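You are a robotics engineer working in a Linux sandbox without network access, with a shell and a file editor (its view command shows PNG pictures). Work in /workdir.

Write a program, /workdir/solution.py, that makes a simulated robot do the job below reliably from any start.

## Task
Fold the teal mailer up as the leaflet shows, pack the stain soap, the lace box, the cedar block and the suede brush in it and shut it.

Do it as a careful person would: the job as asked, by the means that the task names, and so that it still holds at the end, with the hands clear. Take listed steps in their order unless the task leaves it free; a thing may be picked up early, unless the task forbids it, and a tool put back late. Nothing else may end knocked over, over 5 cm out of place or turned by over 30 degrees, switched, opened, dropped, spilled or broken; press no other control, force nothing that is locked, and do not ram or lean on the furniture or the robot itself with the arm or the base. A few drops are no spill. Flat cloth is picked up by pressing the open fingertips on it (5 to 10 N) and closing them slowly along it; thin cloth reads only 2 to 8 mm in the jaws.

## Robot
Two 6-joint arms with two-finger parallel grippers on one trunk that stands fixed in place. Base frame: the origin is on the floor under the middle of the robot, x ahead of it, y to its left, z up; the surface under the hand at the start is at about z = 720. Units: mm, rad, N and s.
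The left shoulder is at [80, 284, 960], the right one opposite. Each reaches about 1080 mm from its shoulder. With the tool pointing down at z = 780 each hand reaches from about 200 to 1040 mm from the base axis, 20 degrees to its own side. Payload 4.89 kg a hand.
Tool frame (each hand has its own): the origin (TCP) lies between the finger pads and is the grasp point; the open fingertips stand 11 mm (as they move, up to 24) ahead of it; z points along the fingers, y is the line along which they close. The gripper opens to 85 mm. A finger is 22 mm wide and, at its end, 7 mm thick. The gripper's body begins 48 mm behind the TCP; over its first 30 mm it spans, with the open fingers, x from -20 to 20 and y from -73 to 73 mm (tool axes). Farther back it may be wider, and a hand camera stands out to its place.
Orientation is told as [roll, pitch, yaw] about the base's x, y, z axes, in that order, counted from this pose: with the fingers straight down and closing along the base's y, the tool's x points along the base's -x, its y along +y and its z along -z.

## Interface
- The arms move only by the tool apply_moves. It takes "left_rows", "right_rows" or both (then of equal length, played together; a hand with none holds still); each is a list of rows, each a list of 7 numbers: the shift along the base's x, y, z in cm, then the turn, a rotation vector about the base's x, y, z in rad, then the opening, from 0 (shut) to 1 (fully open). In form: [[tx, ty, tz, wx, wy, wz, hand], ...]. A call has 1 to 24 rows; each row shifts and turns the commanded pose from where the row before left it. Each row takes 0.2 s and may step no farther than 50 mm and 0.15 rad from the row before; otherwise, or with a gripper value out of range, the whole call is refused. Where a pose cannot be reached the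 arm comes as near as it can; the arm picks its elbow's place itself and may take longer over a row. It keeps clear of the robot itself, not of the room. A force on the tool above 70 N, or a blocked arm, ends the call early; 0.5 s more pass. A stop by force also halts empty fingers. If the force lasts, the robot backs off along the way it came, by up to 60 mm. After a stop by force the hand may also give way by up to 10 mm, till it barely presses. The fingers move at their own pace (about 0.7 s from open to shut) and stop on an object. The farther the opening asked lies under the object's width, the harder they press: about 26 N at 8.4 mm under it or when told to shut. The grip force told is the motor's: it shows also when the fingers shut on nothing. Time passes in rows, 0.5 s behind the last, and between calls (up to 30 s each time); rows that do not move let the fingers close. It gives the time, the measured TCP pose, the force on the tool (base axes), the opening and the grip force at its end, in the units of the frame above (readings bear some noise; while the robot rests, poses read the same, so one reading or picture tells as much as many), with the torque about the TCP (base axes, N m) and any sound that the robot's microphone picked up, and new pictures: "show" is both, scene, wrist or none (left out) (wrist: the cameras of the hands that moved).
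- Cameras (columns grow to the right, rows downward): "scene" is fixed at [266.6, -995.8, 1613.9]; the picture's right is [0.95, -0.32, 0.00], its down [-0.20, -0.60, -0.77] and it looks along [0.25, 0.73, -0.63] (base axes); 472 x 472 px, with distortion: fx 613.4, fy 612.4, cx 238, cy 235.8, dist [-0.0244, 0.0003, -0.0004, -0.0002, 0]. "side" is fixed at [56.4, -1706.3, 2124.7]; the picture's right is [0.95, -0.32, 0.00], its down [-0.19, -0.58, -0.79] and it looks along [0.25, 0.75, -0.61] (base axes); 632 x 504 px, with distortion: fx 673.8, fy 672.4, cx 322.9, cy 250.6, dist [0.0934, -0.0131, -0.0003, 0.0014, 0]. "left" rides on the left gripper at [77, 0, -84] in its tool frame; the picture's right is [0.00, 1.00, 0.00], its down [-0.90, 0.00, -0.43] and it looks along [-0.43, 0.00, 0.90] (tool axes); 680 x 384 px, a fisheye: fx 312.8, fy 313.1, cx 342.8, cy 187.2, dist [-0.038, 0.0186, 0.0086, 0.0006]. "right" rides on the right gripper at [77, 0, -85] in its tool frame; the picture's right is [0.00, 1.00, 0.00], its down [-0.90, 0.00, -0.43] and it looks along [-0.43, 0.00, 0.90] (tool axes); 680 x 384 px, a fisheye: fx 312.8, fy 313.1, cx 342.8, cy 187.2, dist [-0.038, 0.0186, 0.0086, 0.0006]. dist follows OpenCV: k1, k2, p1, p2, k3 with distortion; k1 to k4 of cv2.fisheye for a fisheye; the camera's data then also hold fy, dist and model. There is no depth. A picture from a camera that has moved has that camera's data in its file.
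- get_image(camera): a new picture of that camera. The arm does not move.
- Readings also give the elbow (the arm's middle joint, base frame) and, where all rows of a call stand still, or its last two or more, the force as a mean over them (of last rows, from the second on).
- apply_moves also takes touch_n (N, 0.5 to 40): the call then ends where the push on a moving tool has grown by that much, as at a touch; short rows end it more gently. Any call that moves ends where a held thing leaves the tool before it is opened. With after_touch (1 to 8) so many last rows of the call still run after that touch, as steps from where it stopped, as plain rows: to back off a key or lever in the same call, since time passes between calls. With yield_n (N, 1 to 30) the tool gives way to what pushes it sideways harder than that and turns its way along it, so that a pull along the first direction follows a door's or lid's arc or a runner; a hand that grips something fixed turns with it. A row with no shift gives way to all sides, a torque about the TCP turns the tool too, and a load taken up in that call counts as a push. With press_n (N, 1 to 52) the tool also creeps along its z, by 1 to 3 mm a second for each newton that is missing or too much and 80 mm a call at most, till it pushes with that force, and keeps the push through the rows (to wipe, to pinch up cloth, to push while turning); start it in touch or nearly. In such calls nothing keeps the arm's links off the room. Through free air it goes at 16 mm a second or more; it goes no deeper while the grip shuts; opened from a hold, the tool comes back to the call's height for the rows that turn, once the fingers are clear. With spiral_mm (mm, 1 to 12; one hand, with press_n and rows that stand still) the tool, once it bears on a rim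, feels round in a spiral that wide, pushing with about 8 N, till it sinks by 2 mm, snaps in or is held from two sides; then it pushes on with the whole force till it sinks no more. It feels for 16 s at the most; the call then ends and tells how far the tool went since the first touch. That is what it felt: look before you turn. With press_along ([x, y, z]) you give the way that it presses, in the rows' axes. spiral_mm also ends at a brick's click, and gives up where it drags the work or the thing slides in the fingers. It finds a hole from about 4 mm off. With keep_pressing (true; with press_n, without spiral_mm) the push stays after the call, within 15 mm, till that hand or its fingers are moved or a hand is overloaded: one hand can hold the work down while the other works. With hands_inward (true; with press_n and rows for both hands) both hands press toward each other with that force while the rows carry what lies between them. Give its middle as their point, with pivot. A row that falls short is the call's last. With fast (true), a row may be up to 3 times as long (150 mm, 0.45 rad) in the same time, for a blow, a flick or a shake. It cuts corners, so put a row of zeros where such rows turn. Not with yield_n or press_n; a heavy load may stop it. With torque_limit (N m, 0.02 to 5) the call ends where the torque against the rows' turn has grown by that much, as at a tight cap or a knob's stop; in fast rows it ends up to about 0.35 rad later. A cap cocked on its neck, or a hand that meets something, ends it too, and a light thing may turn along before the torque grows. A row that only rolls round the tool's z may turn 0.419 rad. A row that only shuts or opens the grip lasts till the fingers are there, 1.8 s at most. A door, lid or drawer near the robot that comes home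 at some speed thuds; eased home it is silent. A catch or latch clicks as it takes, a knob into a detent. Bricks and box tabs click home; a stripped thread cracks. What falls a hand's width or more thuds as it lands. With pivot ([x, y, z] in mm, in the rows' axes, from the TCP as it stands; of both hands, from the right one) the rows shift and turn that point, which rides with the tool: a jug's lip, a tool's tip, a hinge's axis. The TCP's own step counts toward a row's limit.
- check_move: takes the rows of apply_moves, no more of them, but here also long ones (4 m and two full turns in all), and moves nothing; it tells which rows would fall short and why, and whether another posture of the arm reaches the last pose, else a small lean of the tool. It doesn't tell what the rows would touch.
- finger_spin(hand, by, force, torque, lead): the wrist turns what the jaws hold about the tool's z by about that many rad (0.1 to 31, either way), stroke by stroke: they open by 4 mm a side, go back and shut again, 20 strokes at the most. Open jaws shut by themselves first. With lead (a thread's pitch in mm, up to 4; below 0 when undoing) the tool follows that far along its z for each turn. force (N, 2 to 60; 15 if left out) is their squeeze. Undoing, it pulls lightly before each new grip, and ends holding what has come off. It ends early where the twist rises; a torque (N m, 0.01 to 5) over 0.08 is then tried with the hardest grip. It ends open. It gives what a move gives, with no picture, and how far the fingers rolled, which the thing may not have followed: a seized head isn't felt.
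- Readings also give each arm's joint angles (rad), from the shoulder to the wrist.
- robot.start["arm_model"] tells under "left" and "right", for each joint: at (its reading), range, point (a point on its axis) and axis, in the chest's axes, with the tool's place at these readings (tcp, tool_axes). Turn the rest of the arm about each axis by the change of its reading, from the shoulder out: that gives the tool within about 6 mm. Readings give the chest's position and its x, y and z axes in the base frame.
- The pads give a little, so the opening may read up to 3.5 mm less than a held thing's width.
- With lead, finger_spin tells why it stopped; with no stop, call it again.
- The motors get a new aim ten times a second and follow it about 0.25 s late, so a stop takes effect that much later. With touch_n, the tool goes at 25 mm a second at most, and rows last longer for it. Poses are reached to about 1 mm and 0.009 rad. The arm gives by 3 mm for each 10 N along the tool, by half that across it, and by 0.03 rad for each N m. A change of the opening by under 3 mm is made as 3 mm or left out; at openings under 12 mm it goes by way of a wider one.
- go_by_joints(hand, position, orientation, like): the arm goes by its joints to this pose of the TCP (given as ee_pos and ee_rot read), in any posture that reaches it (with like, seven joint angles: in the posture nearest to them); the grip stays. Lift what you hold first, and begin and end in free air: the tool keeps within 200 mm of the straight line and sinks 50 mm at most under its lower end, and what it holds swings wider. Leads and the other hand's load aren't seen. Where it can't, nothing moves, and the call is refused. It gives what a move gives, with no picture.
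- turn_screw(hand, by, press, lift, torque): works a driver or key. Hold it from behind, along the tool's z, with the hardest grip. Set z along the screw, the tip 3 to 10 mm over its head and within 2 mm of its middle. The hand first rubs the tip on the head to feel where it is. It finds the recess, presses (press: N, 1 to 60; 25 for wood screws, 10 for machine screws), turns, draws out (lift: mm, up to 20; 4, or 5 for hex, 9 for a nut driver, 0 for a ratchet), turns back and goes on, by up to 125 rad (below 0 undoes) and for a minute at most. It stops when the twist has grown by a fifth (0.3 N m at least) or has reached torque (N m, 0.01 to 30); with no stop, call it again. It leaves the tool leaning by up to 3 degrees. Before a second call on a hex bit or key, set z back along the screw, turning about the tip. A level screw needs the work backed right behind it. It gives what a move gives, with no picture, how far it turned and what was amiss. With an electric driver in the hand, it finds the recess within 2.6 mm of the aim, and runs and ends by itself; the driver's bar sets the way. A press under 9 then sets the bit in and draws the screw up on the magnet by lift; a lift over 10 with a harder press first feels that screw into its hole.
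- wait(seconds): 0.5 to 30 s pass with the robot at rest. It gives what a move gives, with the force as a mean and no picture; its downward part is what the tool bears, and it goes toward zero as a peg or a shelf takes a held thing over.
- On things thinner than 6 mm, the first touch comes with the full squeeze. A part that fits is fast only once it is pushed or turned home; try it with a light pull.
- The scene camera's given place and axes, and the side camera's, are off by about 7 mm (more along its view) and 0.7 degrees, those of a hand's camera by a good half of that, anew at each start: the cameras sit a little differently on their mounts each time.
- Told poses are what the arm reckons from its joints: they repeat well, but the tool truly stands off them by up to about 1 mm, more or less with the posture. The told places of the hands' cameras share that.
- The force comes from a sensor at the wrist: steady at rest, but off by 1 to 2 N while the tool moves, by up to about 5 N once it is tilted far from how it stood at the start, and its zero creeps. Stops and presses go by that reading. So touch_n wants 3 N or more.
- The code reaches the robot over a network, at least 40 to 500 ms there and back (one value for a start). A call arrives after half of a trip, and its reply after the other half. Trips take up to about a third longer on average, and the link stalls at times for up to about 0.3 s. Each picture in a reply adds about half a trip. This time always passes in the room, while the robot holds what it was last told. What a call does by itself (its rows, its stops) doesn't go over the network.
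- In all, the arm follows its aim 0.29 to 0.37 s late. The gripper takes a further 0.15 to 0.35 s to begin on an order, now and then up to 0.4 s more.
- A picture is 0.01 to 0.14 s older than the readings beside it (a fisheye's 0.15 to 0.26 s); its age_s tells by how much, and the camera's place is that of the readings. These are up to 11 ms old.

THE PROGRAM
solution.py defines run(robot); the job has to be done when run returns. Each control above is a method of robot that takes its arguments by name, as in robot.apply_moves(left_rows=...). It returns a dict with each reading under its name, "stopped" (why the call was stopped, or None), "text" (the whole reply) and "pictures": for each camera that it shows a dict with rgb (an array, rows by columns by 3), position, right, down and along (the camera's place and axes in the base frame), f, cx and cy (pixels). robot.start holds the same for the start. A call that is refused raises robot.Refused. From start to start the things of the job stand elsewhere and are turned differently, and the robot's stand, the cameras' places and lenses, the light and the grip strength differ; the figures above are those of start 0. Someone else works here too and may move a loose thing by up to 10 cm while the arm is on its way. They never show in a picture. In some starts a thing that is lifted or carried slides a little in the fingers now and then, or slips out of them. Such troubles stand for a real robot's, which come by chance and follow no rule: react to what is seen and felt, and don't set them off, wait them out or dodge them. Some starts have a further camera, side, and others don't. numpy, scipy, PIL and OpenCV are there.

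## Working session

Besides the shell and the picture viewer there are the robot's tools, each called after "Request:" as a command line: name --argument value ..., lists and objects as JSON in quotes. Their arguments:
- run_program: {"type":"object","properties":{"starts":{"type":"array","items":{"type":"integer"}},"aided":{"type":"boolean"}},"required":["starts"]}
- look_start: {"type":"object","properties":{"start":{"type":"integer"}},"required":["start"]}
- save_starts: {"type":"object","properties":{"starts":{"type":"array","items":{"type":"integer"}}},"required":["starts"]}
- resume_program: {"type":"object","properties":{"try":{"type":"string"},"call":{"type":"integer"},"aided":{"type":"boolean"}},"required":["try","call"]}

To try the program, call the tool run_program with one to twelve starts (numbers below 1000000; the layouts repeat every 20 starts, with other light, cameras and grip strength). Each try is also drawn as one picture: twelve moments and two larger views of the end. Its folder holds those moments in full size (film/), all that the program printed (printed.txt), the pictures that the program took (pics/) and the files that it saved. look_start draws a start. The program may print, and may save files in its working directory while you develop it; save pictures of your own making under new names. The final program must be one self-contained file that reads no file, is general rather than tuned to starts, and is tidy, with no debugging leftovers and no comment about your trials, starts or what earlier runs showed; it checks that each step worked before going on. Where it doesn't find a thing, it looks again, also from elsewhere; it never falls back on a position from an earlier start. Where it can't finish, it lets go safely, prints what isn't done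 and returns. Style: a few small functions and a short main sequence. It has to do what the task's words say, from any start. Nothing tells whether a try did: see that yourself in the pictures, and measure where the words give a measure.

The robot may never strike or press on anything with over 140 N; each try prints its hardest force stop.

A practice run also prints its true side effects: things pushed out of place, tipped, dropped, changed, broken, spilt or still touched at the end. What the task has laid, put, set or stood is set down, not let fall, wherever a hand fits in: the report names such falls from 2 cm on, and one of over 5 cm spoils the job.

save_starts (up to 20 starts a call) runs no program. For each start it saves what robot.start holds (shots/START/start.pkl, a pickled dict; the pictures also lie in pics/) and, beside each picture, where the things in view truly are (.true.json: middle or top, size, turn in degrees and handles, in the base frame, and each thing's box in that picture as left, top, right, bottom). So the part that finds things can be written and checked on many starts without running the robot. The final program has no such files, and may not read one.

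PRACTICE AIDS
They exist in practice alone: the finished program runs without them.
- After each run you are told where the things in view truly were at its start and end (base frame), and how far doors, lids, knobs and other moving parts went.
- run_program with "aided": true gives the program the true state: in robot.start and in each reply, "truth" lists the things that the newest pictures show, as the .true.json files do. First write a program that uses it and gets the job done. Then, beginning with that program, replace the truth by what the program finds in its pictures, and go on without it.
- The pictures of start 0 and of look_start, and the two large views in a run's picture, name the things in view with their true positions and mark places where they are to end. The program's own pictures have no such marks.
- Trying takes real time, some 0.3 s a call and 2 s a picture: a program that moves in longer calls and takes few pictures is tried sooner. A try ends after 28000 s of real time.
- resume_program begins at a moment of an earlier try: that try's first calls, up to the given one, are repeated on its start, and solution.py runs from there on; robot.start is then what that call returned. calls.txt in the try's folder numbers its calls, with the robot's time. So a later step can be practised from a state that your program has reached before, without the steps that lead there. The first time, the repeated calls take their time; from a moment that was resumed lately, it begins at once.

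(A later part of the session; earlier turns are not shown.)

View /tmp/a.png

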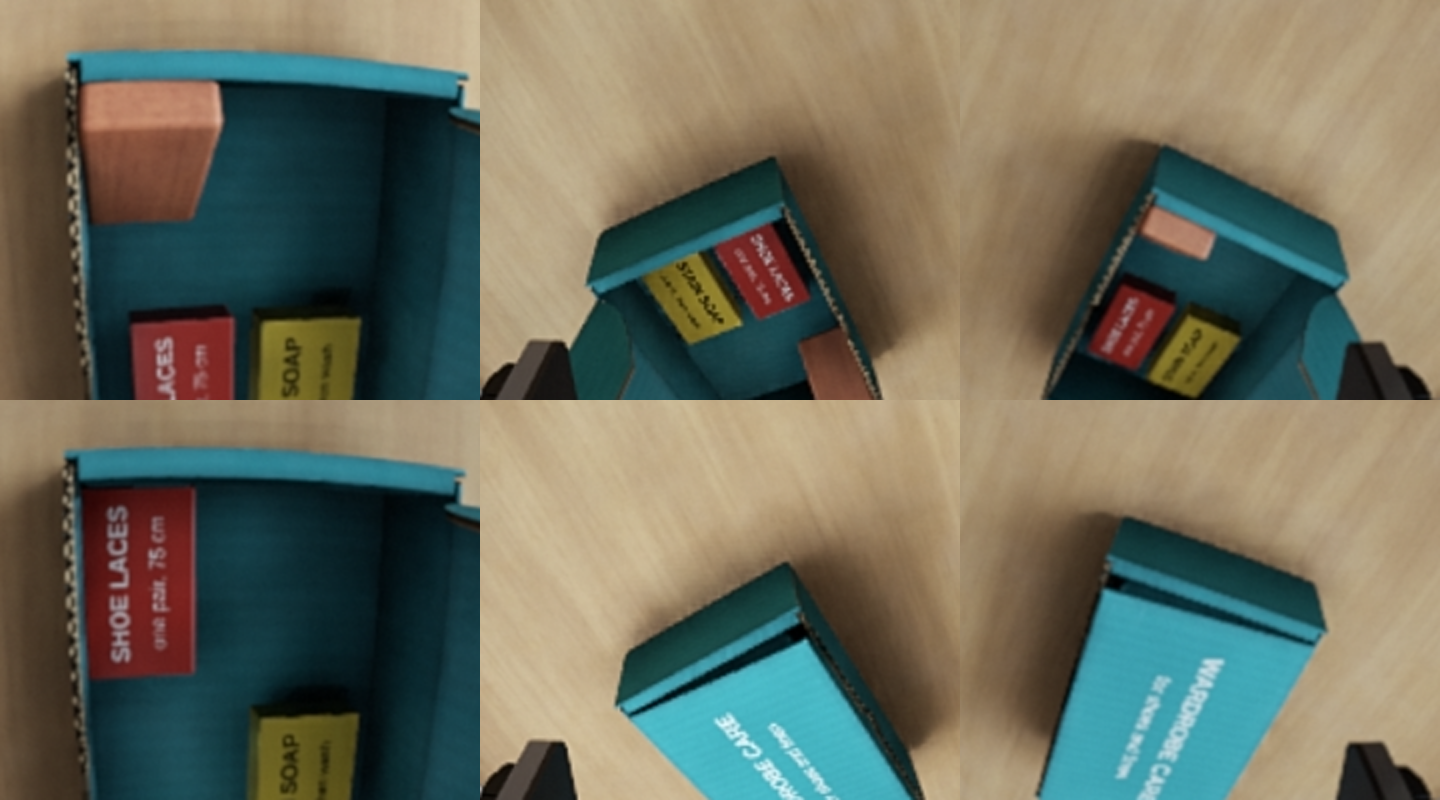

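```bash
cd /workdir; wc -l src/*.py solution.py; cat src/lid.py
```

```text
    76 src/dev.py
    49 src/dev_v2.py
   367 src/job.py
   246 src/job_v1.py
   246 src/job_v2.py
   340 src/job_v3.py
   347 src/job_v4.py
   360 src/job_v5.py
   360 src/job_v6.py
   360 src/job_v7.py
   364 src/job_v8.py
   367 src/job_v9.py
   311 src/lid.py
   124 src/lid_v1.py
   124 src/lid_v2.py
   221 src/lid_v3.py
   242 src/lid_v4.py
   279 src/lid_v5.py
   298 src/lid_v6.py
   302 src/lid_v7.py
   321 src/lid_v8.py
   311 src/lid_v9.py
   194 src/motion.py
   120 src/motion_v1.py
   127 src/motion_v2.py
   145 src/motion_v3.py
   145 src/motion_v4.py
   151 src/motion_v6.py
   150 src/motion_v7.py
   151 src/motion_v8.py
   194 src/motion_v9.py
   246 src/vision.py
   183 src/vision_v2.py
   198 src/vision_v3.py
   215 src/vision_v4.py
   222 src/vision_v5.py
   235 src/vision_v6.py
   235 src/vision_v7.py
   235 src/vision_v8.py
   246 src/vision_v9.py
  1087 solution.py
 10494 total


class Job(Tray):
    """The steps that ready the lid, fill the tray and shut it."""

    flush = gripping = hindered = False
    tilt = 0

    def lid_angle(self):
        return self.folds["back"] + self.folds["lid"] - 90

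    def hold_wall(self, side, *other_way):
        """Presses on a side wall's top, outside the lid's path, while the other hand gets ready."""
        grip = self.box.pose([side * 103, -28, 60], 36, side * 90, side * 20 * U)
        self.hands.move({side: [above(grip, 60), above(grip, 6)], -side: other_way})
        self.pin(side, grip, 35)

    def wing(self, side):
        """Folds a wing of the lid inwards, so far that it springs back to about square."""
        hands, box, out = self.hands, self.box, side * U
        along, inside = lid_axes(self.lid_angle())
        hinge = LID_HINGE + 87 * out + 30 * along

        def finger(angle, radius=31):
            face = polar(out, inside, angle - 90)
            clear = 7 * abs(face @ U) + 7 * abs(face @ V) + 1
            return box.pose(hinge + radius * polar(out, inside, angle) + clear * face, 0, side * 90,
                            55 * out + 12 * max(0, face @ inside) * inside)

        self.hold_wall(-side, above(finger(40, 100), 40))
        way = [finger(a) for a in np.linspace(-30, 174, 15)]
        hands.go(side, finger(-20, 80), *way)
        dbg(self, 'wing')
        hands.wait(3)
        hands.go(side, *way[-2:6:-2], finger(60, 60), finger(50, 100))

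    def tuck_flap(self):
        """Pinches the tuck flap and turns it over while leaning the lid back."""
        hands, box, lid, tuck = self.hands, self.box, self.lid_angle(), self.folds["tuck"]

        def pinch(lid, tuck, gap=0, radius=16):
            along = lid_axes(lid + tuck)[0]
            tip = LID_HINGE + 119.6 * lid_axes(lid)[0] + radius * along
            position, axes, _ = box.pose(tip, gap, -90, -(lid + tuck) * V)
            swing = turn(box.axes @ np.cross(U, along), 25)
            return box.world(tip) + swing @ (position - box.world(tip)), swing @ axes, gap

        self.hold_wall(RIGHT, above(hands.aim[LEFT], 50), pinch(lid - 3, tuck, OPEN, 90))
        hands.go(LEFT, pinch(lid - 3, tuck, OPEN), pinch(lid - 3, tuck), *[pinch(lid, tuck)] * 2)
        dbg(self, 'tuck pinched')
        hands.go(LEFT, *[pinch(*key) for key in between((lid, tuck), (-20, 75), (-42, 115))], step=15)
        hands.wait(5)
        hands.go(LEFT, *[pinch(*key) for key in between((-42, 115), (-22, 68))], *[pinch(-22, 68, 30)] * 2,
                 pinch(-22, 68, 30, 80), step=15)
        self.folds["lid"] = -18

    def fold_flaps(self):
        for side in RIGHT, LEFT:
            self.fold(self.wing, {(side, "wing"): 94}, side)
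        self.fold(self.tuck_flap, {"tuck": 66})

    def over(self, place, height, gap):
        """The left hand's pose over a good."""
        return place.pose(height * Z, min(OPEN, gap), -90, self.tilt * U)

    def grip_on(self, good):
        """The frame and the width of the grip on a good: by its sides, or by its ends if those are blocked."""
        place, ((u, v), twist) = self.goods[good], self.bearing(good)
        along_wall = abs(u) < 180 and abs(v) < 150 and abs(twist) > 45
        if along_wall == self.hindered:
            return place, GOODS[good].width
        return Frame(place.origin, (place.yaw + 225) % 180 - 135), GOODS[good].length

    def hover(self, good):
        """Brings the open left hand over a good, following it if it has moved."""
        for height in 133, 53, 28, 28, 28:
            place, span = self.grip_on(good)
            self.tilt = tilt_at(place)
            self.hands.go(LEFT, self.over(place, height, span + 22))
            seen = find_good(self.pictures(LEFT), good, place.origin, 125)
            told_good(self, good, seen, height)
            if not seen:
                raise Failed(f"the {good} is not where it was")
            self.goods[good] = seen
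            if height < 50 and np.linalg.norm(seen.origin - place.origin) < 5 and span == self.grip_on(good)[1]:
                return
        raise Failed(f"the {good} does not lie still")

    def pick(self, good):
        """Feels for the surface beside a good, grips and lifts it. True if that grip will do for packing it."""
        hands, (_, width, squeeze, clearance, _) = self.hands, GOODS[good]
        self.hover(good)
        place, span = self.grip_on(good)
        if not hands.go(LEFT, self.over(place, 8, span + 22), touch_n=6):
            hands.go(LEFT, self.over(place, -30, span + 22), step=2, touch_n=4)
        surface = hands.aim[LEFT][0][2] - self.over(place, 0, span + 22)[0][2]
        dbg(self, 'surface %.1f tilt %.0f span %d' % (surface + place.origin[2], self.tilt, span))
        if place.origin[2] + surface > BOARD + 6 + abs(self.tilt) / 5:
            self.hindered = not self.hindered
            raise Failed(f"there is no room for the fingers beside the {good}")
        grip = self.over(place, surface + clearance, span)[:2]
        hands.go(LEFT, (*grip, hands.aim[LEFT][2]), *[(*grip, span - squeeze)] * 4)
        self.gripping, self.hindered = True, False
        hands.go(LEFT, hands.shifted(LEFT, 25 * Z))
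        dbg(self, 'lifted %.1fN' % hands.read(LEFT, 'gripper_force'))
        if not self.holds():
            raise Failed(f"the {good} stayed behind")
        return span == width and abs(self.tilt) < 6

    def holds(self):
        """Whether the good that was gripped is still in the fingers."""
        self.gripping = self.gripping and self.hands.read(LEFT, "gripper_force") > 2
        return self.gripping

    def set_down(self, good, pose, depth):
        """Lowers the held good from a pose until it bears, and opens."""
        hands = self.hands
        hands.go(LEFT, pose)
        hands.go(LEFT, above(pose, -depth), step=1, touch_n=3)
        dbg(self, 'down')
        self.gripping = False
        hands.go(LEFT, *[hands.shifted(LEFT, Z, pose[2] + GOODS[good].squeeze + 6)] * 4)

    def park(self, good, height):
        """Lays the held good on the table beside the mailer, carrying it at this height."""
        hands = self.hands
        place = self.goods[good] = Frame(self.box.world([-205, -40, 17]), 0)
        pose = self.over(place, 0, hands.aim[LEFT][2])
        hands.go(LEFT, hands.shifted(LEFT, (TABLE + height - hands.aim[LEFT][0][2]) * Z))
        hands.go(LEFT, above(pose, TABLE + height - pose[0][2]), step=30)
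        self.set_down(good, pose, 25)
        self.withdraw()

    def follow(self):
        """Lets the idle right hand's camera tell whether the mailer has been moved."""
        views = self.pictures(RIGHT)
        box, _, fit = locate(views, self.box, self.folds, self.loose)
        dbg(self, 'follow n=%d %s' % (fit, self.box.local(box.origin)[:2]))
        if fit > WELL_SEEN and np.linalg.norm(box.origin - self.box.origin) > 12:
            self.box = box

    def deliver(self, good):
        """Carries the held good over the left wall and sets it down in its place."""
        hands, (_, width, squeeze, clearance, (u, v)) = self.hands, GOODS[good]
        lean, grip = -20 if v > 0 else 12, width - squeeze

        def upright(*tip, gap=grip):
            return self.box.pose(tip, gap, -90)

        def tilted(z, gap=grip):
            up = polar(Z, V, lean)
            base = np.array([u - slid, v + (v > 0) * (4 - z / 4), 3 + z + width / 2 * abs(up[1])])
            return *self.box.pose(base + clearance * up, width, -90, lean * V)[:2], gap

        def carry(*poses):
            hands.go(LEFT, *poses, step=30)
            if not self.holds():
                raise Failed(f"the {good} slipped out of the fingers")

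        self.goods[good] = Frame(self.box.world([-175, -40, 17]), self.box.yaw)
        carry(upright(-175, -40, 42))
        top = Frame(self.box.world([-175, -40, 59 - clearance]), self.box.yaw)
        slid = np.clip(slid_by(*self.pictures(LEFT), good, top), -20, 20)
        dbg(self, 'slid %.1f' % slid)
        self.follow()
        carry(upright(-175, -40, 42), upright(-160, -40, 85), upright(u - slid, -30, 85), tilted(45))
        self.set_down(good, tilted(14), 17)
        self.goods[good] = Frame(self.box.world([u, v, 20]), self.box.yaw)
        hands.go(LEFT, tilted(45, width + 6), upright(u, -30, 85, gap=width + 6))

    def bearing(self, good):
        """Where a good lies from the middle of the mailer, and how it is turned against it."""
        place = self.goods[good]
        return self.box.local(place.origin)[:2], (place.yaw - self.box.yaw + 90) % 180 - 90

    def inside(self, good):
        return all(abs(self.bearing(good)[0]) < [92, 62])

    def in_place(self, good):
        """Whether a good leaves room for the flaps and for the other goods."""
        (middle, twist), (length, width, *_, slot) = self.bearing(good), GOODS[good]
        return all(abs(middle - slot) + abs(turn(Z, twist)[:2, :2]) @ [length, width] / 2 < [length / 2 + 6, 29])

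    def shove(self, good):
        """Draws a good that lies astray in the mailer to its place, with the fingertips on its top."""
        hands, ((u, v), twist) = self.hands, self.bearing(good)
        twist = np.clip(twist / 2, -20, 20)

        def finger(u, v, z, yaw):
            return self.box.pose([u, v, z], 0, yaw - 90, np.interp(v, (-30, 27), (10, -20)) * V - 6 * U)

        self.hold_wall(RIGHT, finger(-20, -30, 140, 0), finger(u, -30, 85, twist),
                       finger(u, v - 5 * (v > 0), 50, twist))
        if hands.go(LEFT, finger(u, v, 12, twist), step=2, touch_n=4):
            start, (goal, *rest) = hands.aim[LEFT], finger(*GOODS[good].slot, 0, -twist)
            dbg(self, 'on top')
            hands.go(LEFT, start, start, (start[0] + goal - finger(u, v, 0, twist)[0], *rest), step=5, press_n=8)
            dbg(self, 'shoved')
            hands.settle(LEFT)
        hands.go(LEFT, hands.shifted(LEFT, 25 * Z), finger(-20, -30, 100, 0))
        self.look()

    def seek(self, good):
        """Looks for a good in the mailer and, unless it is known to be there, where it was last and on the table."""
        last, table = np.array([*self.goods[good].origin[:2], TABLE + 20]), np.array([530, 200, TABLE + 20])
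        searches = [(self.box.pose([u, -40, 140], OPEN, -90, -10 * V), self.box.world(20 * Z), 100) for u in (-10, 40)]
        if any(abs(self.bearing(good)[0]) > 55):
            searches += [(Frame(spot, -90).pose(height * Z, OPEN), *area) for spot, height, *area in (
                (last - 30 * U, 250, last, 160),
                ([430, 230, TABLE], 380, table, 400), ([540, 330, TABLE], 380, table, 400))]
        self.stand_aside(RIGHT, self.box.origin[1])
        for pose, *area in searches:
            with suppress(Failed):
                self.hands.go(LEFT, pose)
            seen = find_good(self.pictures(LEFT), good, *area)
            told_good(self, good, seen, 0)
            if seen:
                self.goods[good] = seen
                return

    def fetch(self, good):
        """Picks a good up. One that could only be taken awkwardly is laid down and taken anew."""
        self.stand_aside(RIGHT, self.box.origin[1])
        self.hands.go(LEFT, self.box.pose([-200, -60, 170], OPEN, -90))
        for _ in range(3):
            if self.pick(good):
                return
            self.park(good, 64)
        raise Failed(f"there is no good grip on the {good}")

    def pack(self, good):
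        """Puts a good into the mailer, till it is seen to lie in its place."""
        for _ in range(6):
            try:
                if self.inside(good):
                    self.shove(good)
                else:
                    self.fetch(good)
                    self.deliver(good)
            except Failed as trouble:
                print(f"pack: {trouble}")
                dbg(self, 'FAILED ' + str(trouble)[:70])
                if self.holds():
                    self.park(good, 110)
                self.look()
            self.seek(good)
            if self.in_place(good):
                return
        if not self.inside(good):
            raise Failed(f"the {good} cannot be packed")

    def shut_lid(self):
        """Guides the lid down with one finger on its top and one on the tuck flap, then presses it home."""
        hands, box, start = self.hands, self.box, self.lid_angle()

        def behind(lid, lean):
            edge = LID_HINGE + 119.6 * lid_axes(lid)[0] - 15 * U
            return box.pose(edge + 2 * V - 24 * lid_axes(max(lid, -lean))[0], OPEN, -90, lean * V, V)

        def corner(lid, tuck, front):
            along, inside = lid_axes(lid)
            down, within = lid_axes(lid + tuck)
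            edge = LID_HINGE + 119.6 * along - 15 * U
            rear, fore = edge - 35 * along - 1.5 * inside, edge + front * down - 1.5 * within
            across = rear - fore
            slope = np.degrees(np.arctan2(across[2], across[1]))
            return box.pose((rear + fore) / 2, np.linalg.norm(across), -90, -slope * V)

        def top(z):
            return box.pose([-15, -35, z], 50, -90, pad=V)

        self.hold_wall(RIGHT, above(hands.aim[LEFT], 50), above(behind(start, 5), 130))
        hands.go(LEFT, above(behind(start - 10, 5), 70), behind(start - 10, 5),
                 *[behind(a, np.interp(a, (-20, 10, 38), (5, 12, 22))) for a in np.linspace(start, 38, 9)],
                 corner(48, 40, 40), step=20)
        dbg(self, 'lid 48')
        keys = (49, 60, 39), (50, 80, 38), (52, 100, 34), *[(a, 118, 28) for a in (55, 60, 65, 70)], (75, 110, 22)
        hands.go(LEFT, *[corner(*key) for key in keys], top(88), top(88), top(66), step=5)
        zero = hands.force(LEFT)
        for newtons in 15, 25:
            hands.push(LEFT, zero, (-Z, newtons))
            dbg(self, 'home')
            self.flush = hands.pose(LEFT)[0][2] < top(56.5)[0][2]
            if self.flush:
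                break
        self.folds["tuck"] = 90
        hands.go(LEFT, top(160))

    def shut(self):
        self.look()
        self.fold(self.shut_lid, {"lid": 90})
        if not self.flush:
            raise Failed("something keeps the lid from going home")


def run(robot):
    job = Job(robot)
    steps = [("find the things", job.survey),
             ("fold the tray", job.fold_tray),
             ("fold the lid's flaps", job.fold_flaps),
             *[(f"pack the {good}", partial(job.pack, good)) for good in GOODS],
             ("shut the lid", job.shut)]
    for done, (_, step) in enumerate(steps):
        try:
            step()
        except (Failed, robot.Refused) as trouble:
            print(f"Stopped: {trouble}. Not done: {', '.join(name for name, _ in steps[done:])}.")
            with suppress(robot.Refused):
                job.withdraw()
            return
    print("The mailer is folded, packed and shut.")
```

```bash
cd /workdir; cat src/motion.py; cat src/job.py
```

```text
"""Folds the teal mailer, packs the four goods in it and shuts it.

One hand pins the card while the other folds a panel. After each step a hinged model of the
blank is fitted to the hand cameras' pictures, and a step that did not take is done again.
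"""
import re
from collections import namedtuple
from contextlib import suppress
from functools import partial

import cv2
import numpy as np
from scipy.optimize import least_squares
from scipy.spatial.transform import Rotation

LEFT, RIGHT = -1, 1
NAME = {LEFT: "left", RIGHT: "right"}
U, V, Z = np.eye(3)
DOWN = np.diag([-1.0, 1.0, -1.0])
OPEN = 85.0
TABLE, BOARD = 720.0, 729.0
WOOD = np.float32([0.68, 0.55, 0.40])
# The jaws close by `squeeze` under a good's width (the lace box is a light carton), with their
# tips `clearance` over its base. Its slot in the mailer keeps the longer goods clear of the wings.
Good = namedtuple("Good", "length width squeeze clearance slot")
GOODS = {"stain soap": Good(72, 42, 5, 6, (38, 28)), "lace box": Good(70, 40, 3, 6, (37, -26)),
         "cedar block": Good(70, 40, 5, 6, (-38, -26)), "suede brush": Good(75, 30, 5, 2, (-40, 31))}
WELL_SEEN = 80  # edge points a picture that agree with the model of the mailer
LID_HINGE = np.array([0, 62.5, 59.7])
LEFT_ARM_FOOT = np.array([60, 420, TABLE])
SEEN = {}


class Failed(Exception):
    """A step that cannot be finished."""


# Geometry and motion

def turn(axis, degrees):
    return Rotation.from_rotvec(np.radians(degrees) * np.asarray(axis, float)).as_matrix()


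def polar(first, second, degrees):
    """The unit vector that lies so many degrees from the first towards the second."""
    return first * np.cos(np.radians(degrees)) + second * np.sin(np.radians(degrees))


def finger_reach(gap):
    """How far the fingertips stand ahead of the TCP at this opening."""
    return np.sqrt(57.5 ** 2 - (gap / 2 - 5.5) ** 2) - 33


class Frame:
    """A place and heading on the table: for the mailer u runs along it, v to the lid, z up."""

    def __init__(self, origin, yaw):
        self.origin, self.yaw, self.axes = np.array(origin, float), yaw, turn(Z, yaw)

    def world(self, point):
        return self.origin + np.asarray(point) @ self.axes.T

    def local(self, point):
        return (np.asarray(point) - self.origin) @ self.axes

    def pose(self, tip, gap=0.0, yaw=0.0, lean=0 * U, pad=0 * U):
        """A hand pose with the fingertips' middle, or the tip of the pad on side `pad`, at `tip`.

        At yaw 0 the fingers close along u. The hand's body leans towards `lean` (degrees)."""
        axes = turn(np.cross(Z, lean), 1) @ turn(Z, 90 + yaw) @ DOWN
        offset = axes @ [0, np.sign(axes[:, 1] @ pad) * gap / 2, finger_reach(gap)]
        return self.world(tip - offset), self.axes @ axes, gap


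def above(pose, height):
    return pose[0] + height * Z, pose[1], pose[2]


def chain(start, out, *links):
    """The end of a row of panels, each given as (length, fold angle), that lay flat along `out`."""
    angles = np.cumsum([angle for _, angle in links])
    return start + sum(length * polar(out, Z, angle) for (length, _), angle in zip(links, angles))


def between(*keys, count=6):
    """Evenly spread steps from each key to the next."""
    return np.vstack([keys[0]] + [np.linspace(a, b, count + 1)[1:] for a, b in zip(keys, keys[1:])])


def lid_axes(angle):
    """Along the lid and towards its inside, with the lid tipped so far forward from upright."""
    return polar(Z, -V, angle), polar(Z, -V, angle + 90)


def tilt_at(place):
    """How far the left hand has to lean along a good for its wrist to keep 305 mm from the arm's foot."""
    u, v, _ = -place.local(LEFT_ARM_FOOT)
    return np.sign(u) * np.clip((np.sqrt(max(0, 305 ** 2 - v ** 2)) - abs(u)) / 4, 0, 30)


class Hands:
    """Moves both hands through lists of poses (TCP, axes, opening)."""

    def __init__(self, robot):
        self.robot, self.reply, self.clicks = robot, robot.start, 0
        self.aim = {side: self.pose(side) for side in NAME}

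    def read(self, side, what):
        return np.array(self.reply[f"{NAME[side]}_{what}"], float)

    def pose(self, side):
        axes = Rotation.from_euler("xyz", self.read(side, "ee_rot")).as_matrix() @ DOWN
        return self.read(side, "ee_pos"), axes, float(np.clip(self.read(side, "finger_gap"), 0, OPEN))

    def force(self, side):
        return self.read(side, "contact_force")

    def rows(self, ways, step):
        """Cuts the ways into rows, short ones where a hand sinks to the table, and tells each row's leg."""
        rows, legs = {side: [] for side in ways}, []
        for leg in range(max(map(len, ways.values()), default=0)):
            steps, count = {}, 1
            for side, way in ways.items():
                (p0, r0, g0), (p1, r1, g1) = self.aim[side], way[min(leg, len(way) - 1)]
                swing, sink = Rotation.from_matrix(r1 @ r0.T).as_rotvec(), (p0 - p1)[2] * (p1[2] < TABLE + 110)
                steps[side], self.aim[side] = (p1 - p0, swing, g0, g1), (p1, r1, g1)
                needed = max(np.linalg.norm(p1 - p0) / step, np.linalg.norm(swing) / 0.145, sink / 12)
                count = max(count, 1 + int(needed))
            legs += [leg] * count
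            for side, (d, w, g0, g1) in steps.items():
                rows[side] += [[*(d / count / 10).tolist(), *(w / count).tolist(), float(g / OPEN)]
                               for g in np.linspace(g0, g1, count + 1)[1:]]
        return rows, legs

    def move(self, ways, step=45.0, patience=8, **options):
        """Plays the hands' ways together. True if a touch ended them.

        It goes on after stops that only tell of a thing let go or of a jolt on the other hand."""
        (rows, legs), done = self.rows(ways, step), 0
        while done < len(legs):
            batch = {NAME[side] + "_rows": rows[side][done:done + 24] for side in ways}
            self.reply = self.robot.apply_moves(**batch, **options)
            self.clicks += self.reply["text"].count("click")
            note(self.reply)
            why = self.reply["stopped"]
            short = re.search(r"row (\d+):.*short by ([\d.]+) mm", self.reply["text"])
            if not why and (not short or float(short.group(2)) < 3):
                done += int(short.group(1)) if short else 24
                continue
            self.recover(ways, why)
            if why and "as was asked" in why:
                return True
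            harmless = ["left the tool"] + [f"({NAME[side]} hand)" for side in NAME if side not in ways]
            if not (why and patience and any(words in why for words in harmless)):
                raise Failed(why or "a place is out of reach")
            leg = legs[done + int(re.search(r"row (\d+)", why).group(1)) - 1]
            rest = {side: way[min(leg, len(way) - 1):] for side, way in ways.items()}
            return self.move(rest, step, patience - 1, **options)
        return False

    def askew(self, side):
        return np.abs(self.pose(side)[1] - self.aim[side][1]).max() > 0.025

    def settle(self, *sides):
        """Takes the measured poses as the hands' aims."""
        self.aim.update({side: (*self.pose(side)[:2], self.aim[side][2]) for side in sides})

    def recover(self, moving, stopped):
        """A stop makes both hands aim where they are: the one that held still takes up its push again."""
        wanted = dict(self.aim)
        self.settle(*(NAME if stopped else moving))
        for side in NAME:
            if side not in moving and np.linalg.norm(wanted[side][0] - self.aim[side][0]) > 2.5:
                self.go(side, wanted[side], step=4)

    def go(self, side, *poses, **options):
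        return self.move({side: poses}, **options)

    def shifted(self, side, shift, gap=None):
        position, axes, opening = self.aim[side]
        return position + shift, axes, opening if gap is None else gap

    def push(self, side, zero, *loads):
        """Moves a hand on until it pushes with each load (way, newtons). False if it meets nothing."""
        for _ in range(10):
            missing = [newtons + (self.force(side) - zero) @ way for way, newtons in loads]
            if all(abs(lack) < 1.2 + 0.04 * newtons for lack, (_, newtons) in zip(missing, loads)):
                return True
            shift = sum(way * np.clip(0.3 * lack, -3, 3) for lack, (way, _) in zip(missing, loads))
            self.go(side, self.shifted(side, shift))
        return False

    def wait(self, seconds):
        self.reply = self.robot.wait(seconds=seconds)


# The job

class Bench:
    """The hands, their cameras, and what is known of the mailer and the goods."""

    def __init__(self, robot):
        self.hands, self.attempt = Hands(robot), 0
        self.errors = {side: np.zeros(6) for side in NAME}
        self.box, self.folds, self.goods, self.leaflet_x = None, dict.fromkeys(PANELS, 0), {}, None
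        self.loose = {"front", "back", "lid", "tuck"}

    def view(self, side):
        return View(self.hands.robot.get_image(camera=NAME[side])["pictures"][NAME[side]], self.errors[side])

    def pictures(self, *sides):
        self.hands.wait(0.5)
        return [self.view(side) for side in sides]

    def withdraw(self):
        """Lets go and draws each hand that is low back along its fingers."""
        ways = {}
        for side in NAME:
            (position, axes, asked), gap = self.hands.aim[side], self.hands.pose(side)[2]
            if position[2] < TABLE + 130:
                gap = min(OPEN, gap + 12) if gap > asked + 2.5 else asked
                ways[side] = [(position, axes, gap)] * 2 + [(position - 70 * axes[:, 2] + 15 * Z, axes, gap)]
        with suppress(Failed):
            self.hands.move(ways)

    def lookouts(self, shift=0 * U):
        """Pictures of the mailer from both sides."""
        x, y, _ = self.box.world(85 * V) - 85 * U
        stand, tip = Frame([max(x, 400), y, TABLE], -90), shift - 70 * V + 260 * Z
        self.withdraw()
        with suppress(Failed):
            self.hands.move({side: [stand.pose(tip + side * 170 * U, OPEN, side * 65, side * 10 * U)] for side in NAME})
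        views = self.pictures(*NAME)
        self.hands.settle(*filter(self.hands.askew, NAME))
        return views

    def stand_aside(self, side, *ys):
        """Takes an idle hand out of the way of work at these places."""
        y = -side * (max(-side * y for y in ys) + 330)
        self.hands.go(side, Frame([380, y, TABLE], -90).pose(260 * Z, OPEN, side * 65, side * 10 * U))

    def overlook(self, x, y, height):
        """Pictures of the table from high above."""
        self.hands.move({side: [Frame([x, 0, TABLE], -90).pose([side * y, 0, height], OPEN)] for side in NAME})
        return self.pictures(*NAME)

    def survey(self):
        """Finds the flat mailer, the goods and the leaflet, and gauges the cameras on the mailer."""
        views = []
        for place in (430, 230, 420), (540, 260, 380), (380, 170, 480):
            views += self.overlook(*place)
            self.box, _, fit = locate(views, Frame([500, -70, TABLE], -90), self.folds)
            for good in GOODS:
                others = [place.origin for place in self.goods.values() if place]
                around = (np.mean(others, 0), 240) if others else (np.array([560, 300, BOARD + 17]), 400)
                self.goods[good] = find_good(views, good, *around)
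            told(self, 'survey', views, fit)
            if fit > WELL_SEEN and all(self.goods.values()):
                break
        else:
            raise Failed("the mailer and the goods are not all to be seen")
        near = self.lookouts(150 * V - 30 * Z) + self.lookouts()
        box = locate(near, self.box, self.folds)[0]
        unmoved = np.linalg.norm(box.origin - self.box.origin) < 12
        self.box = refine(near + views * int(unmoved), box, self.folds, [], list(self.errors.values()))[0]
        told(self, 'gauged', near, 0)
        self.leaflet_x = leaflet_foot(views + near, self.box)

    def look(self, *unsure):
        """Finds the mailer anew, and the angles of the creases that are in doubt."""
        views = []
        for shift in 0 * U, 60 * V + 50 * Z, -40 * V + 90 * Z:
            views += self.lookouts(shift)
            box, folds, fit = locate(views, self.box, self.folds, self.loose, unsure)
            if fit > WELL_SEEN:
                self.box, self.folds = box, folds
                told(self, 'look', views, fit)
                return
        raise Failed("the mailer is not to be seen")

    def fold(self, action, expected, *arguments):
        """Does a step until the creases are seen to stand at about the expected angles."""
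        for self.attempt in range(7):
            try:
                action(*arguments)
                self.folds.update(expected)
            except Failed as trouble:
                print(f"{action.__name__}: {trouble}")
                dbg(self, 'FAILED ' + str(trouble)[:70])
            self.look(*expected)
            if all(self.folds[crease] > angle - 12 for crease, angle in expected.items()):
                self.folds.update({crease: angle for crease, angle in expected.items() if crease not in self.loose})
                return
        raise Failed(f"the step '{action.__name__.replace('_', ' ')}' does not work")


class Tray(Bench):
    """The steps that fold the flat mailer into an open tray."""

    def floor_grip(self, side, u=30, v=-3):
        """A hold on the floor that leaves the other side free."""
        return Frame(self.box.world(side * u * U + v * V), -90).pose(8 * Z, 20, side * 90, side * 27 * U)

    def onto(self, grip):
        """The way down to a hold on the floor: from the front, as the lid may overhang it."""
        return [(grip[0] + self.box.axes @ [0, -25, 90], *grip[1:]), above(grip, 6)]

    def pin(self, side, pose, newtons):
        """Presses the mailer on the table with the fingertips."""
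        hands = self.hands
        hands.go(side, above(pose, 5))
        zero = hands.force(side)
        hands.go(side, above(pose, -0.27 * newtons), step=2.5)
        if not hands.push(side, zero, (-Z, newtons)):
            raise Failed("no hold on the mailer")

    def peel(self, side, grip, hinge, out, length, start, newtons=21, end=55):
        """Butts the shut fingers on the edge of a panel, `start` degrees off the table, and lifts it by friction."""
        hands, box = self.hands, self.box
        outward, start = box.axes @ out, start * (start > 6)

        def finger(reach, height, angle=0):
            tip = hinge * [1, 1, 0] + height * Z + (12 if out[1] else 8) * out + reach * polar(out, Z, angle)
            return box.pose(tip, 0, 0, -2 * out)

        def place(pose):
            return (pose[0] - finger(0, 0)[0]) @ np.c_[outward, Z]

        hands.move({side: [finger(length + 8, 90), finger(length + 8, 4)], -side: self.onto(grip)})
        zero, edge = hands.force(side), length * np.cos(np.radians(start))
        on_table = hands.go(side, finger(length + 8, -4), step=1, touch_n=3)
        low = place(hands.aim[side])[1] - 0.7 if on_table else (-3, 0.8)[self.attempt % 2]
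        self.pin(-side, grip, 45 if out[1] else 38)
        hands.go(side, finger(length + 8, low), finger(edge - 2, low), step=2.5)
        hands.push(side, zero, (-outward, newtons), *[(-Z, 2.5)] * on_table)
        dbg(self, 'pushed low %.1f' % low)
        if (hands.force(side) - zero) @ outward < newtons / 2:
            raise Failed("the fingers missed the panel's edge")
        if out[1]:
            box = self.box = Frame(box.origin + (place(hands.pose(side))[0] - edge) * outward, box.yaw)
        reach, low = place(hands.aim[side])
        radius, low = reach / np.cos(np.radians(start)), low - reach * np.tan(np.radians(start))
        feed = 1.1
        for angles in np.array_split(np.linspace(start + 1, end, 36), 6):
            radii = radius - feed * np.linspace(0.5, 1, len(angles))
            hands.go(side, *[finger(r, low, angle) for r, angle in zip(radii, angles)])
            thrust = (hands.force(side) - zero) @ polar(outward, Z, angles[-1])
            ARC.append('%d:%.0f/%.0f' % (angles[-1], thrust, (hands.force(side) - zero) @ polar(outward, Z, angles[-1] - 90)))
            if thrust < 2:
                raise Failed("the panel slipped off the fingers")
            radius, feed = radii[-1], np.clip(0.2 * (newtons - thrust) + 0.2, -1, 2)
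        hands.go(side, finger(length + 3, 0, end - 7), finger(length + 16 + 8 * abs(out[0]), 0, 32), step=15)
        dbg(self, 'peeled')

    def crease(self, side, way, inward):
        """Pushes a wall over as far as it goes and lets the crease set."""
        hands, zero = self.hands, self.hands.force(side)
        hands.go(side, *way)
        over = self.box.axes @ polar(inward, -Z, 47)
        for _ in range(3):
            if (zero - hands.force(side)) @ over < 6.5:
                hands.go(side, hands.shifted(side, 2 * over))
        dbg(self, 'over')
        hands.wait(10)

    def free_hand(self):
        """The hand on whose side the front wall lies, else the left."""
        return RIGHT if np.cos(np.radians(self.box.yaw)) > 0.57 else LEFT

    def front_wall(self):
        """Peels the front wall off the table and creases it."""
        hands, side = self.hands, self.free_hand()
        hinge, grip = np.array([side * 21, -61.5, 1.5]), self.floor_grip(-side, -10, 38)

        def finger(point, angle):
            return self.box.pose(point - 11 * V, 0, 0, -min(15, angle / 6) * V)

        if self.folds["front"] < 22:
            self.peel(side, grip, hinge, -V, 57.5, self.folds["front"])
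        else:
            hands.move({side: [finger(hinge - 65 * V + 90 * Z, 0)], -side: self.onto(grip)})
            self.pin(-side, grip, 45)
        hands.go(side, finger(hinge - 65 * V + 4 * Z, 0))
        self.crease(side, [finger(chain(hinge, -V, (54, a)) - 18 * Z, a) for a in range(25, 86, 10)]
                    + [finger(chain(hinge, -V, (44, a), (3, -90)), a) for a in range(95, 136, 10)], V)
        hands.go(side, *[finger(chain(hinge, -V, (47, a), (3, -90)), a) for a in (120, 100, 80, 60)],
                 finger(hinge - 30 * V + 90 * Z, 0))

    def slide_to(self, x, y):
        """Takes the mailer by its front wall and slides it to a place, with its lid pointing ahead."""
        for tolerance in 15, 15, 25, 40, 60:
            shift, swing = [x, y, TABLE] - self.box.origin, (90 - self.box.yaw) % 360 - 180
            if np.linalg.norm(shift) < tolerance and abs(swing) < tolerance / 3:
                return
            side, yaw = self.free_hand(), 90 if swing > 20 else -90
            frames = [Frame(self.box.origin + part * shift, self.box.yaw + turned * swing)
                      for part, turned in between((0, 0), (0.6, 0.15), (1, 1), count=3)]

            def pinch(frame, gap):
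                return frame.pose(-62 * V + 28 * Z, gap, yaw)

            with suppress(Failed):
                self.stand_aside(-side, self.box.origin[1], y)
                self.hands.go(side, above(pinch(self.box, 50), 90), pinch(self.box, 50), *[pinch(self.box, 0)] * 2)
                self.box = frames[-1]
                self.hands.go(side, *[pinch(frame, 0) for frame in frames], step=20)
            self.hands.go(side, *[self.hands.shifted(side, 0, 40)] * 3)
            self.look()
        raise Failed("the mailer cannot be slid into place")

    def lift_lid(self):
        """Peels the tuck flap off the table and lifts lid and back wall by it."""
        hands, hinge = self.hands, np.array([0, 61.5, 1.5])

        def finger(point, lean=10):
            return self.box.pose(point + 11 * V, 0, 0, lean * V + 10 * U)

        if self.folds["back"] < 10 and self.folds["tuck"] < 20:
            self.peel(RIGHT, self.floor_grip(LEFT, 40, 165), hinge + 177.8 * V, V, 50.7, self.folds["tuck"])
            self.folds["tuck"] = 23
            hands.go(LEFT, hands.shifted(LEFT, 90 * Z))
        else:
            hands.go(RIGHT, finger(hinge + 231 * V + 150 * Z))
        grip = self.flap_grip()
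        hands.move({LEFT: [above(grip, 80), above(grip, 6)], RIGHT: [finger(hinge + 231 * V + 4 * Z)]})
        self.pin(LEFT, grip, 35)
        way = []
        for wall, lid, tuck in between((0, 0, 28), (4, 4, 36), (30, 8, 32), (70, 10, 30), (112, 10, 30), count=4):
            edge = chain(hinge, V, (58.2, wall), (119.6, lid), (50.7, tuck))
            way.append(finger(edge - 20 * polar(V, Z, max(90, wall + lid + tuck)), min(25, 10 + wall / 4)))
        hands.go(RIGHT, *way, step=20)
        hands.wait(2)
        dbg(self, 'raised')
        hands.go(RIGHT, finger(hinge - 90 * V + 265 * Z, 20))

    def flap_grip(self):
        """A hold on the flat left side wall, out of the lid's way."""
        return self.box.pose(-178 * U + 7 * Z, OPEN, -90, -22 * U)

    def back_wall(self):
        """Creases the raised back wall from behind, under the lid."""
        hands, box, hinge = self.hands, self.box, np.array([20, 61.5, 1.5])

        def finger(point, lean):
            return box.pose(point + 7 * V, 0, 90, lean * V + 10 * U)

        grip = self.flap_grip()
        hands.move({LEFT: [above(grip, 80), above(grip, 6)], RIGHT: [finger(hinge + 215 * V - 20 * U + 255 * Z, 8)]})
        self.pin(LEFT, grip, 35)
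        hands.go(RIGHT, finger(hinge + 215 * V - 20 * U + 100 * Z, 8), finger(hinge + 100 * V + 45 * Z, 50))
        way = [finger(chain(hinge, V, (46, a), (4, -90)) - 5 * V + 3 * Z, 50) for a in range(34, 139, 8)]
        self.crease(RIGHT, way, -V)
        hands.go(RIGHT, *way[:2:-2], finger(hinge + 80 * V + 40 * U + 70 * Z, 45),
                 box.pose(200 * U + 100 * V + 120 * Z, 0, 90, 20 * U))

    def ears(self, side):
        """Turns both ears of a side inwards, then sets the walls that they pressed back upright."""
        hands, box = self.hands, self.box
        out, grip = side * U, self.floor_grip(-side)
        hands.move({side: [box.pose(190 * out - 40 * V + 90 * Z, 0, side * 90, 40 * out)],
                    -side: self.onto(grip)})
        self.pin(-side, grip, 20)
        for inward in V, -V:
            def finger(angle, radius=40):
                face = polar(out, inward, angle - 90)
                clear = 8 * abs(face @ U) + 7 * abs(face @ V) + 1
                tip = 95 * out - 65 * inward + radius * polar(out, inward, angle) + clear * face
                return box.pose(tip + (11 + 9 * np.sin(np.radians(angle))) * Z, 0, side * 90,
                                40 * out + 28 * max(0, face @ inward) * inward)

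            way = [finger(a) for a in range(-15, 166, 15)]
            hands.go(side, finger(20, 85), finger(-10, 85), *way)
            hands.wait(2)
            hands.go(side, *way[-2:5:-2], finger(55, 60))
        back = (165, 40, 60), (165, 130, 125), (118, 130, 125), *[(118, 66, 130)] * 2, (118, 100, 130), (165, 100, 125)
        front = (165, -105, 60), (80, -100, 42), *[(80, -70, 42)] * 2, (80, -95, 42), (150, -95, 70)
        hands.go(side, *[box.pose([side * u, v, z], 0, side * 90, 55 * out) for u, v, z in back + front])

    def side_wall(self, side):
        """Raises a side wall and rolls its inner half over the ears with one finger of the open hand."""
        hands, box = self.hands, self.box
        out, grip = side * U, self.floor_grip(-side)
        base = 98.3 * out + 1.5 * Z

        def finger(point, gap, outward, risen=1, pad=-out):
            return box.pose(point + risen * (25 * V + Z), gap, 0, outward * out - 24 * risen * V, pad)

        flap = self.folds[side, "top"] + self.folds[side, "inner"]
        lifted = flap + self.folds[side, "outer"]
        if lifted < 25:
            self.peel(side, grip, base + 61.7 * out, out, 58, lifted, 12, 62)
        else:
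            hands.move({side: [finger(base + 145 * out + 90 * Z, 0, 10, 0)], -side: self.onto(grip)})
            self.pin(-side, grip, 38)
        roll = [finger(82 * out + 92 * Z, 58, 8), finger(66 * out + 88 * Z, 58, 8), finger(55 * out + 78 * Z, 62, 5)]
        for angle, outer in zip(range(0, 76, 15), (114, 110, 104, 103, 103, 103)):
            point = 93 * out + 66 * Z + (42 - angle / 12) * polar(-out, -Z, angle)
            roll.append(finger(point, outer - point @ out, 0))
        if flap < 65:
            way = [finger(base + 142 * out + 3 * Z, 0, 22, 0)]
            keys = (0, 26, 0, 22, 14), (0, 44, 0, 38, 32), (40, 38, 15, 28, 32), (90, 38, 55, 8, 26)
            for wall, top, gap, outward, depth in between(*keys, count=5):
                # The flap's edge has to stay above the shoulder on the finger's back.
                edge = chain(base, out, (58.4, wall), (6.7, top / 5), (54.6, top * 4 / 5))
                shoulder = edge - depth * polar(out, Z, max(90 - outward, wall + top))
                tip = shoulder - 7 * polar(Z, out, outward) + 16 * polar(out, -Z, outward)
                way.append(finger(tip + max(0, 4.5 - tip[2]) * Z, gap, outward, (wall / 90) ** 2))
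        else:
            # A flap that is folded over already goes between the fingers, and the outer one raises the wall.
            keys = (110, 22, OPEN, 45), (48, 30, OPEN, 45), (48, 60, OPEN, 45), (48, 90, OPEN, 40), (48, 90, 58, 27)
            way = [finger(chain(base, out, (radius, wall), (2, -90)), gap, outward, pad=out)
                   for radius, wall, gap, outward in between(*keys, count=3)]
            roll = roll[5:]
        hands.go(side, *way, step=20 if flap > 65 else 45)
        dbg(self, 'raised')
        self.folds.update({(side, "outer"): 90, (side, "top"): 92, (side, "inner"): 88})
        hands.clicks = 0
        hands.go(side, *roll, step=4)
        dbg(self, 'roll')
        self.latch(side)
        self.folds.update(front=90, back=90)
        self.loose -= {"front", "back"}

    def latch(self, side):
        """Bears on the rolled wall with the palm and squeezes it till both tabs click into the floor."""
        hands = self.hands

        def straddle(z, gap=14, v=33, lean=45):
            return self.box.pose([side * 94.5, v, z], gap, 0, -lean * V)

        hands.go(side, *[straddle(31, 14, 25, 24)] * 2, straddle(33, 14, 29, 35), straddle(34), step=8)
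        zero = hands.force(side)
        for newtons in 24, 34, 44, 44, 44:
            hands.go(side, straddle(26), straddle(20 - newtons / 3), step=3)
            hands.push(side, zero, (-Z, newtons))
            dbg(self, 'palm')
            if hands.clicks >= 2:
                break
            with suppress(Failed):
                hands.go(side, *[hands.shifted(side, 0, 0)] * 2)
                for _ in range(16):
                    if hands.clicks < 2 and (hands.force(side) - zero)[2] < 56:
                        hands.go(side, hands.shifted(side, -1.5 * Z))
                dbg(self, 'seat')
                hands.go(side, *[hands.shifted(side, 0, 14)] * 2, straddle(30))
        hands.go(side, straddle(30), straddle(30, 26), straddle(70, 26, 5, 35), straddle(125, 26, -15, 10))
        if hands.clicks < 2:
            raise Failed("the tabs did not click in")

    def fold_tray(self):
        """Folds the four walls, sliding the mailer to where it keeps clear of the leaflet and the goods."""
        goods_y = min(good.origin[1] for good in self.goods.values())
        self.fold(self.front_wall, {"front": 80})
        self.slide_to(np.clip(self.leaflet_x - 345, 295, 540), min(goods_y - 300, -80))
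        self.fold(self.lift_lid, {"back": 53})
        self.fold(self.back_wall, {"back": 80})
        self.slide_to(np.clip(self.leaflet_x - 230, 470, 540), min(goods_y - 370, -80))
        for side in RIGHT, LEFT:
            self.fold(self.ears, {(side, "front ear"): 89, (side, "back ear"): 89}, side)
        for side in LEFT, RIGHT:
            self.fold(self.side_wall, {(side, "outer"): 90, (side, "inner"): 88}, side)
```

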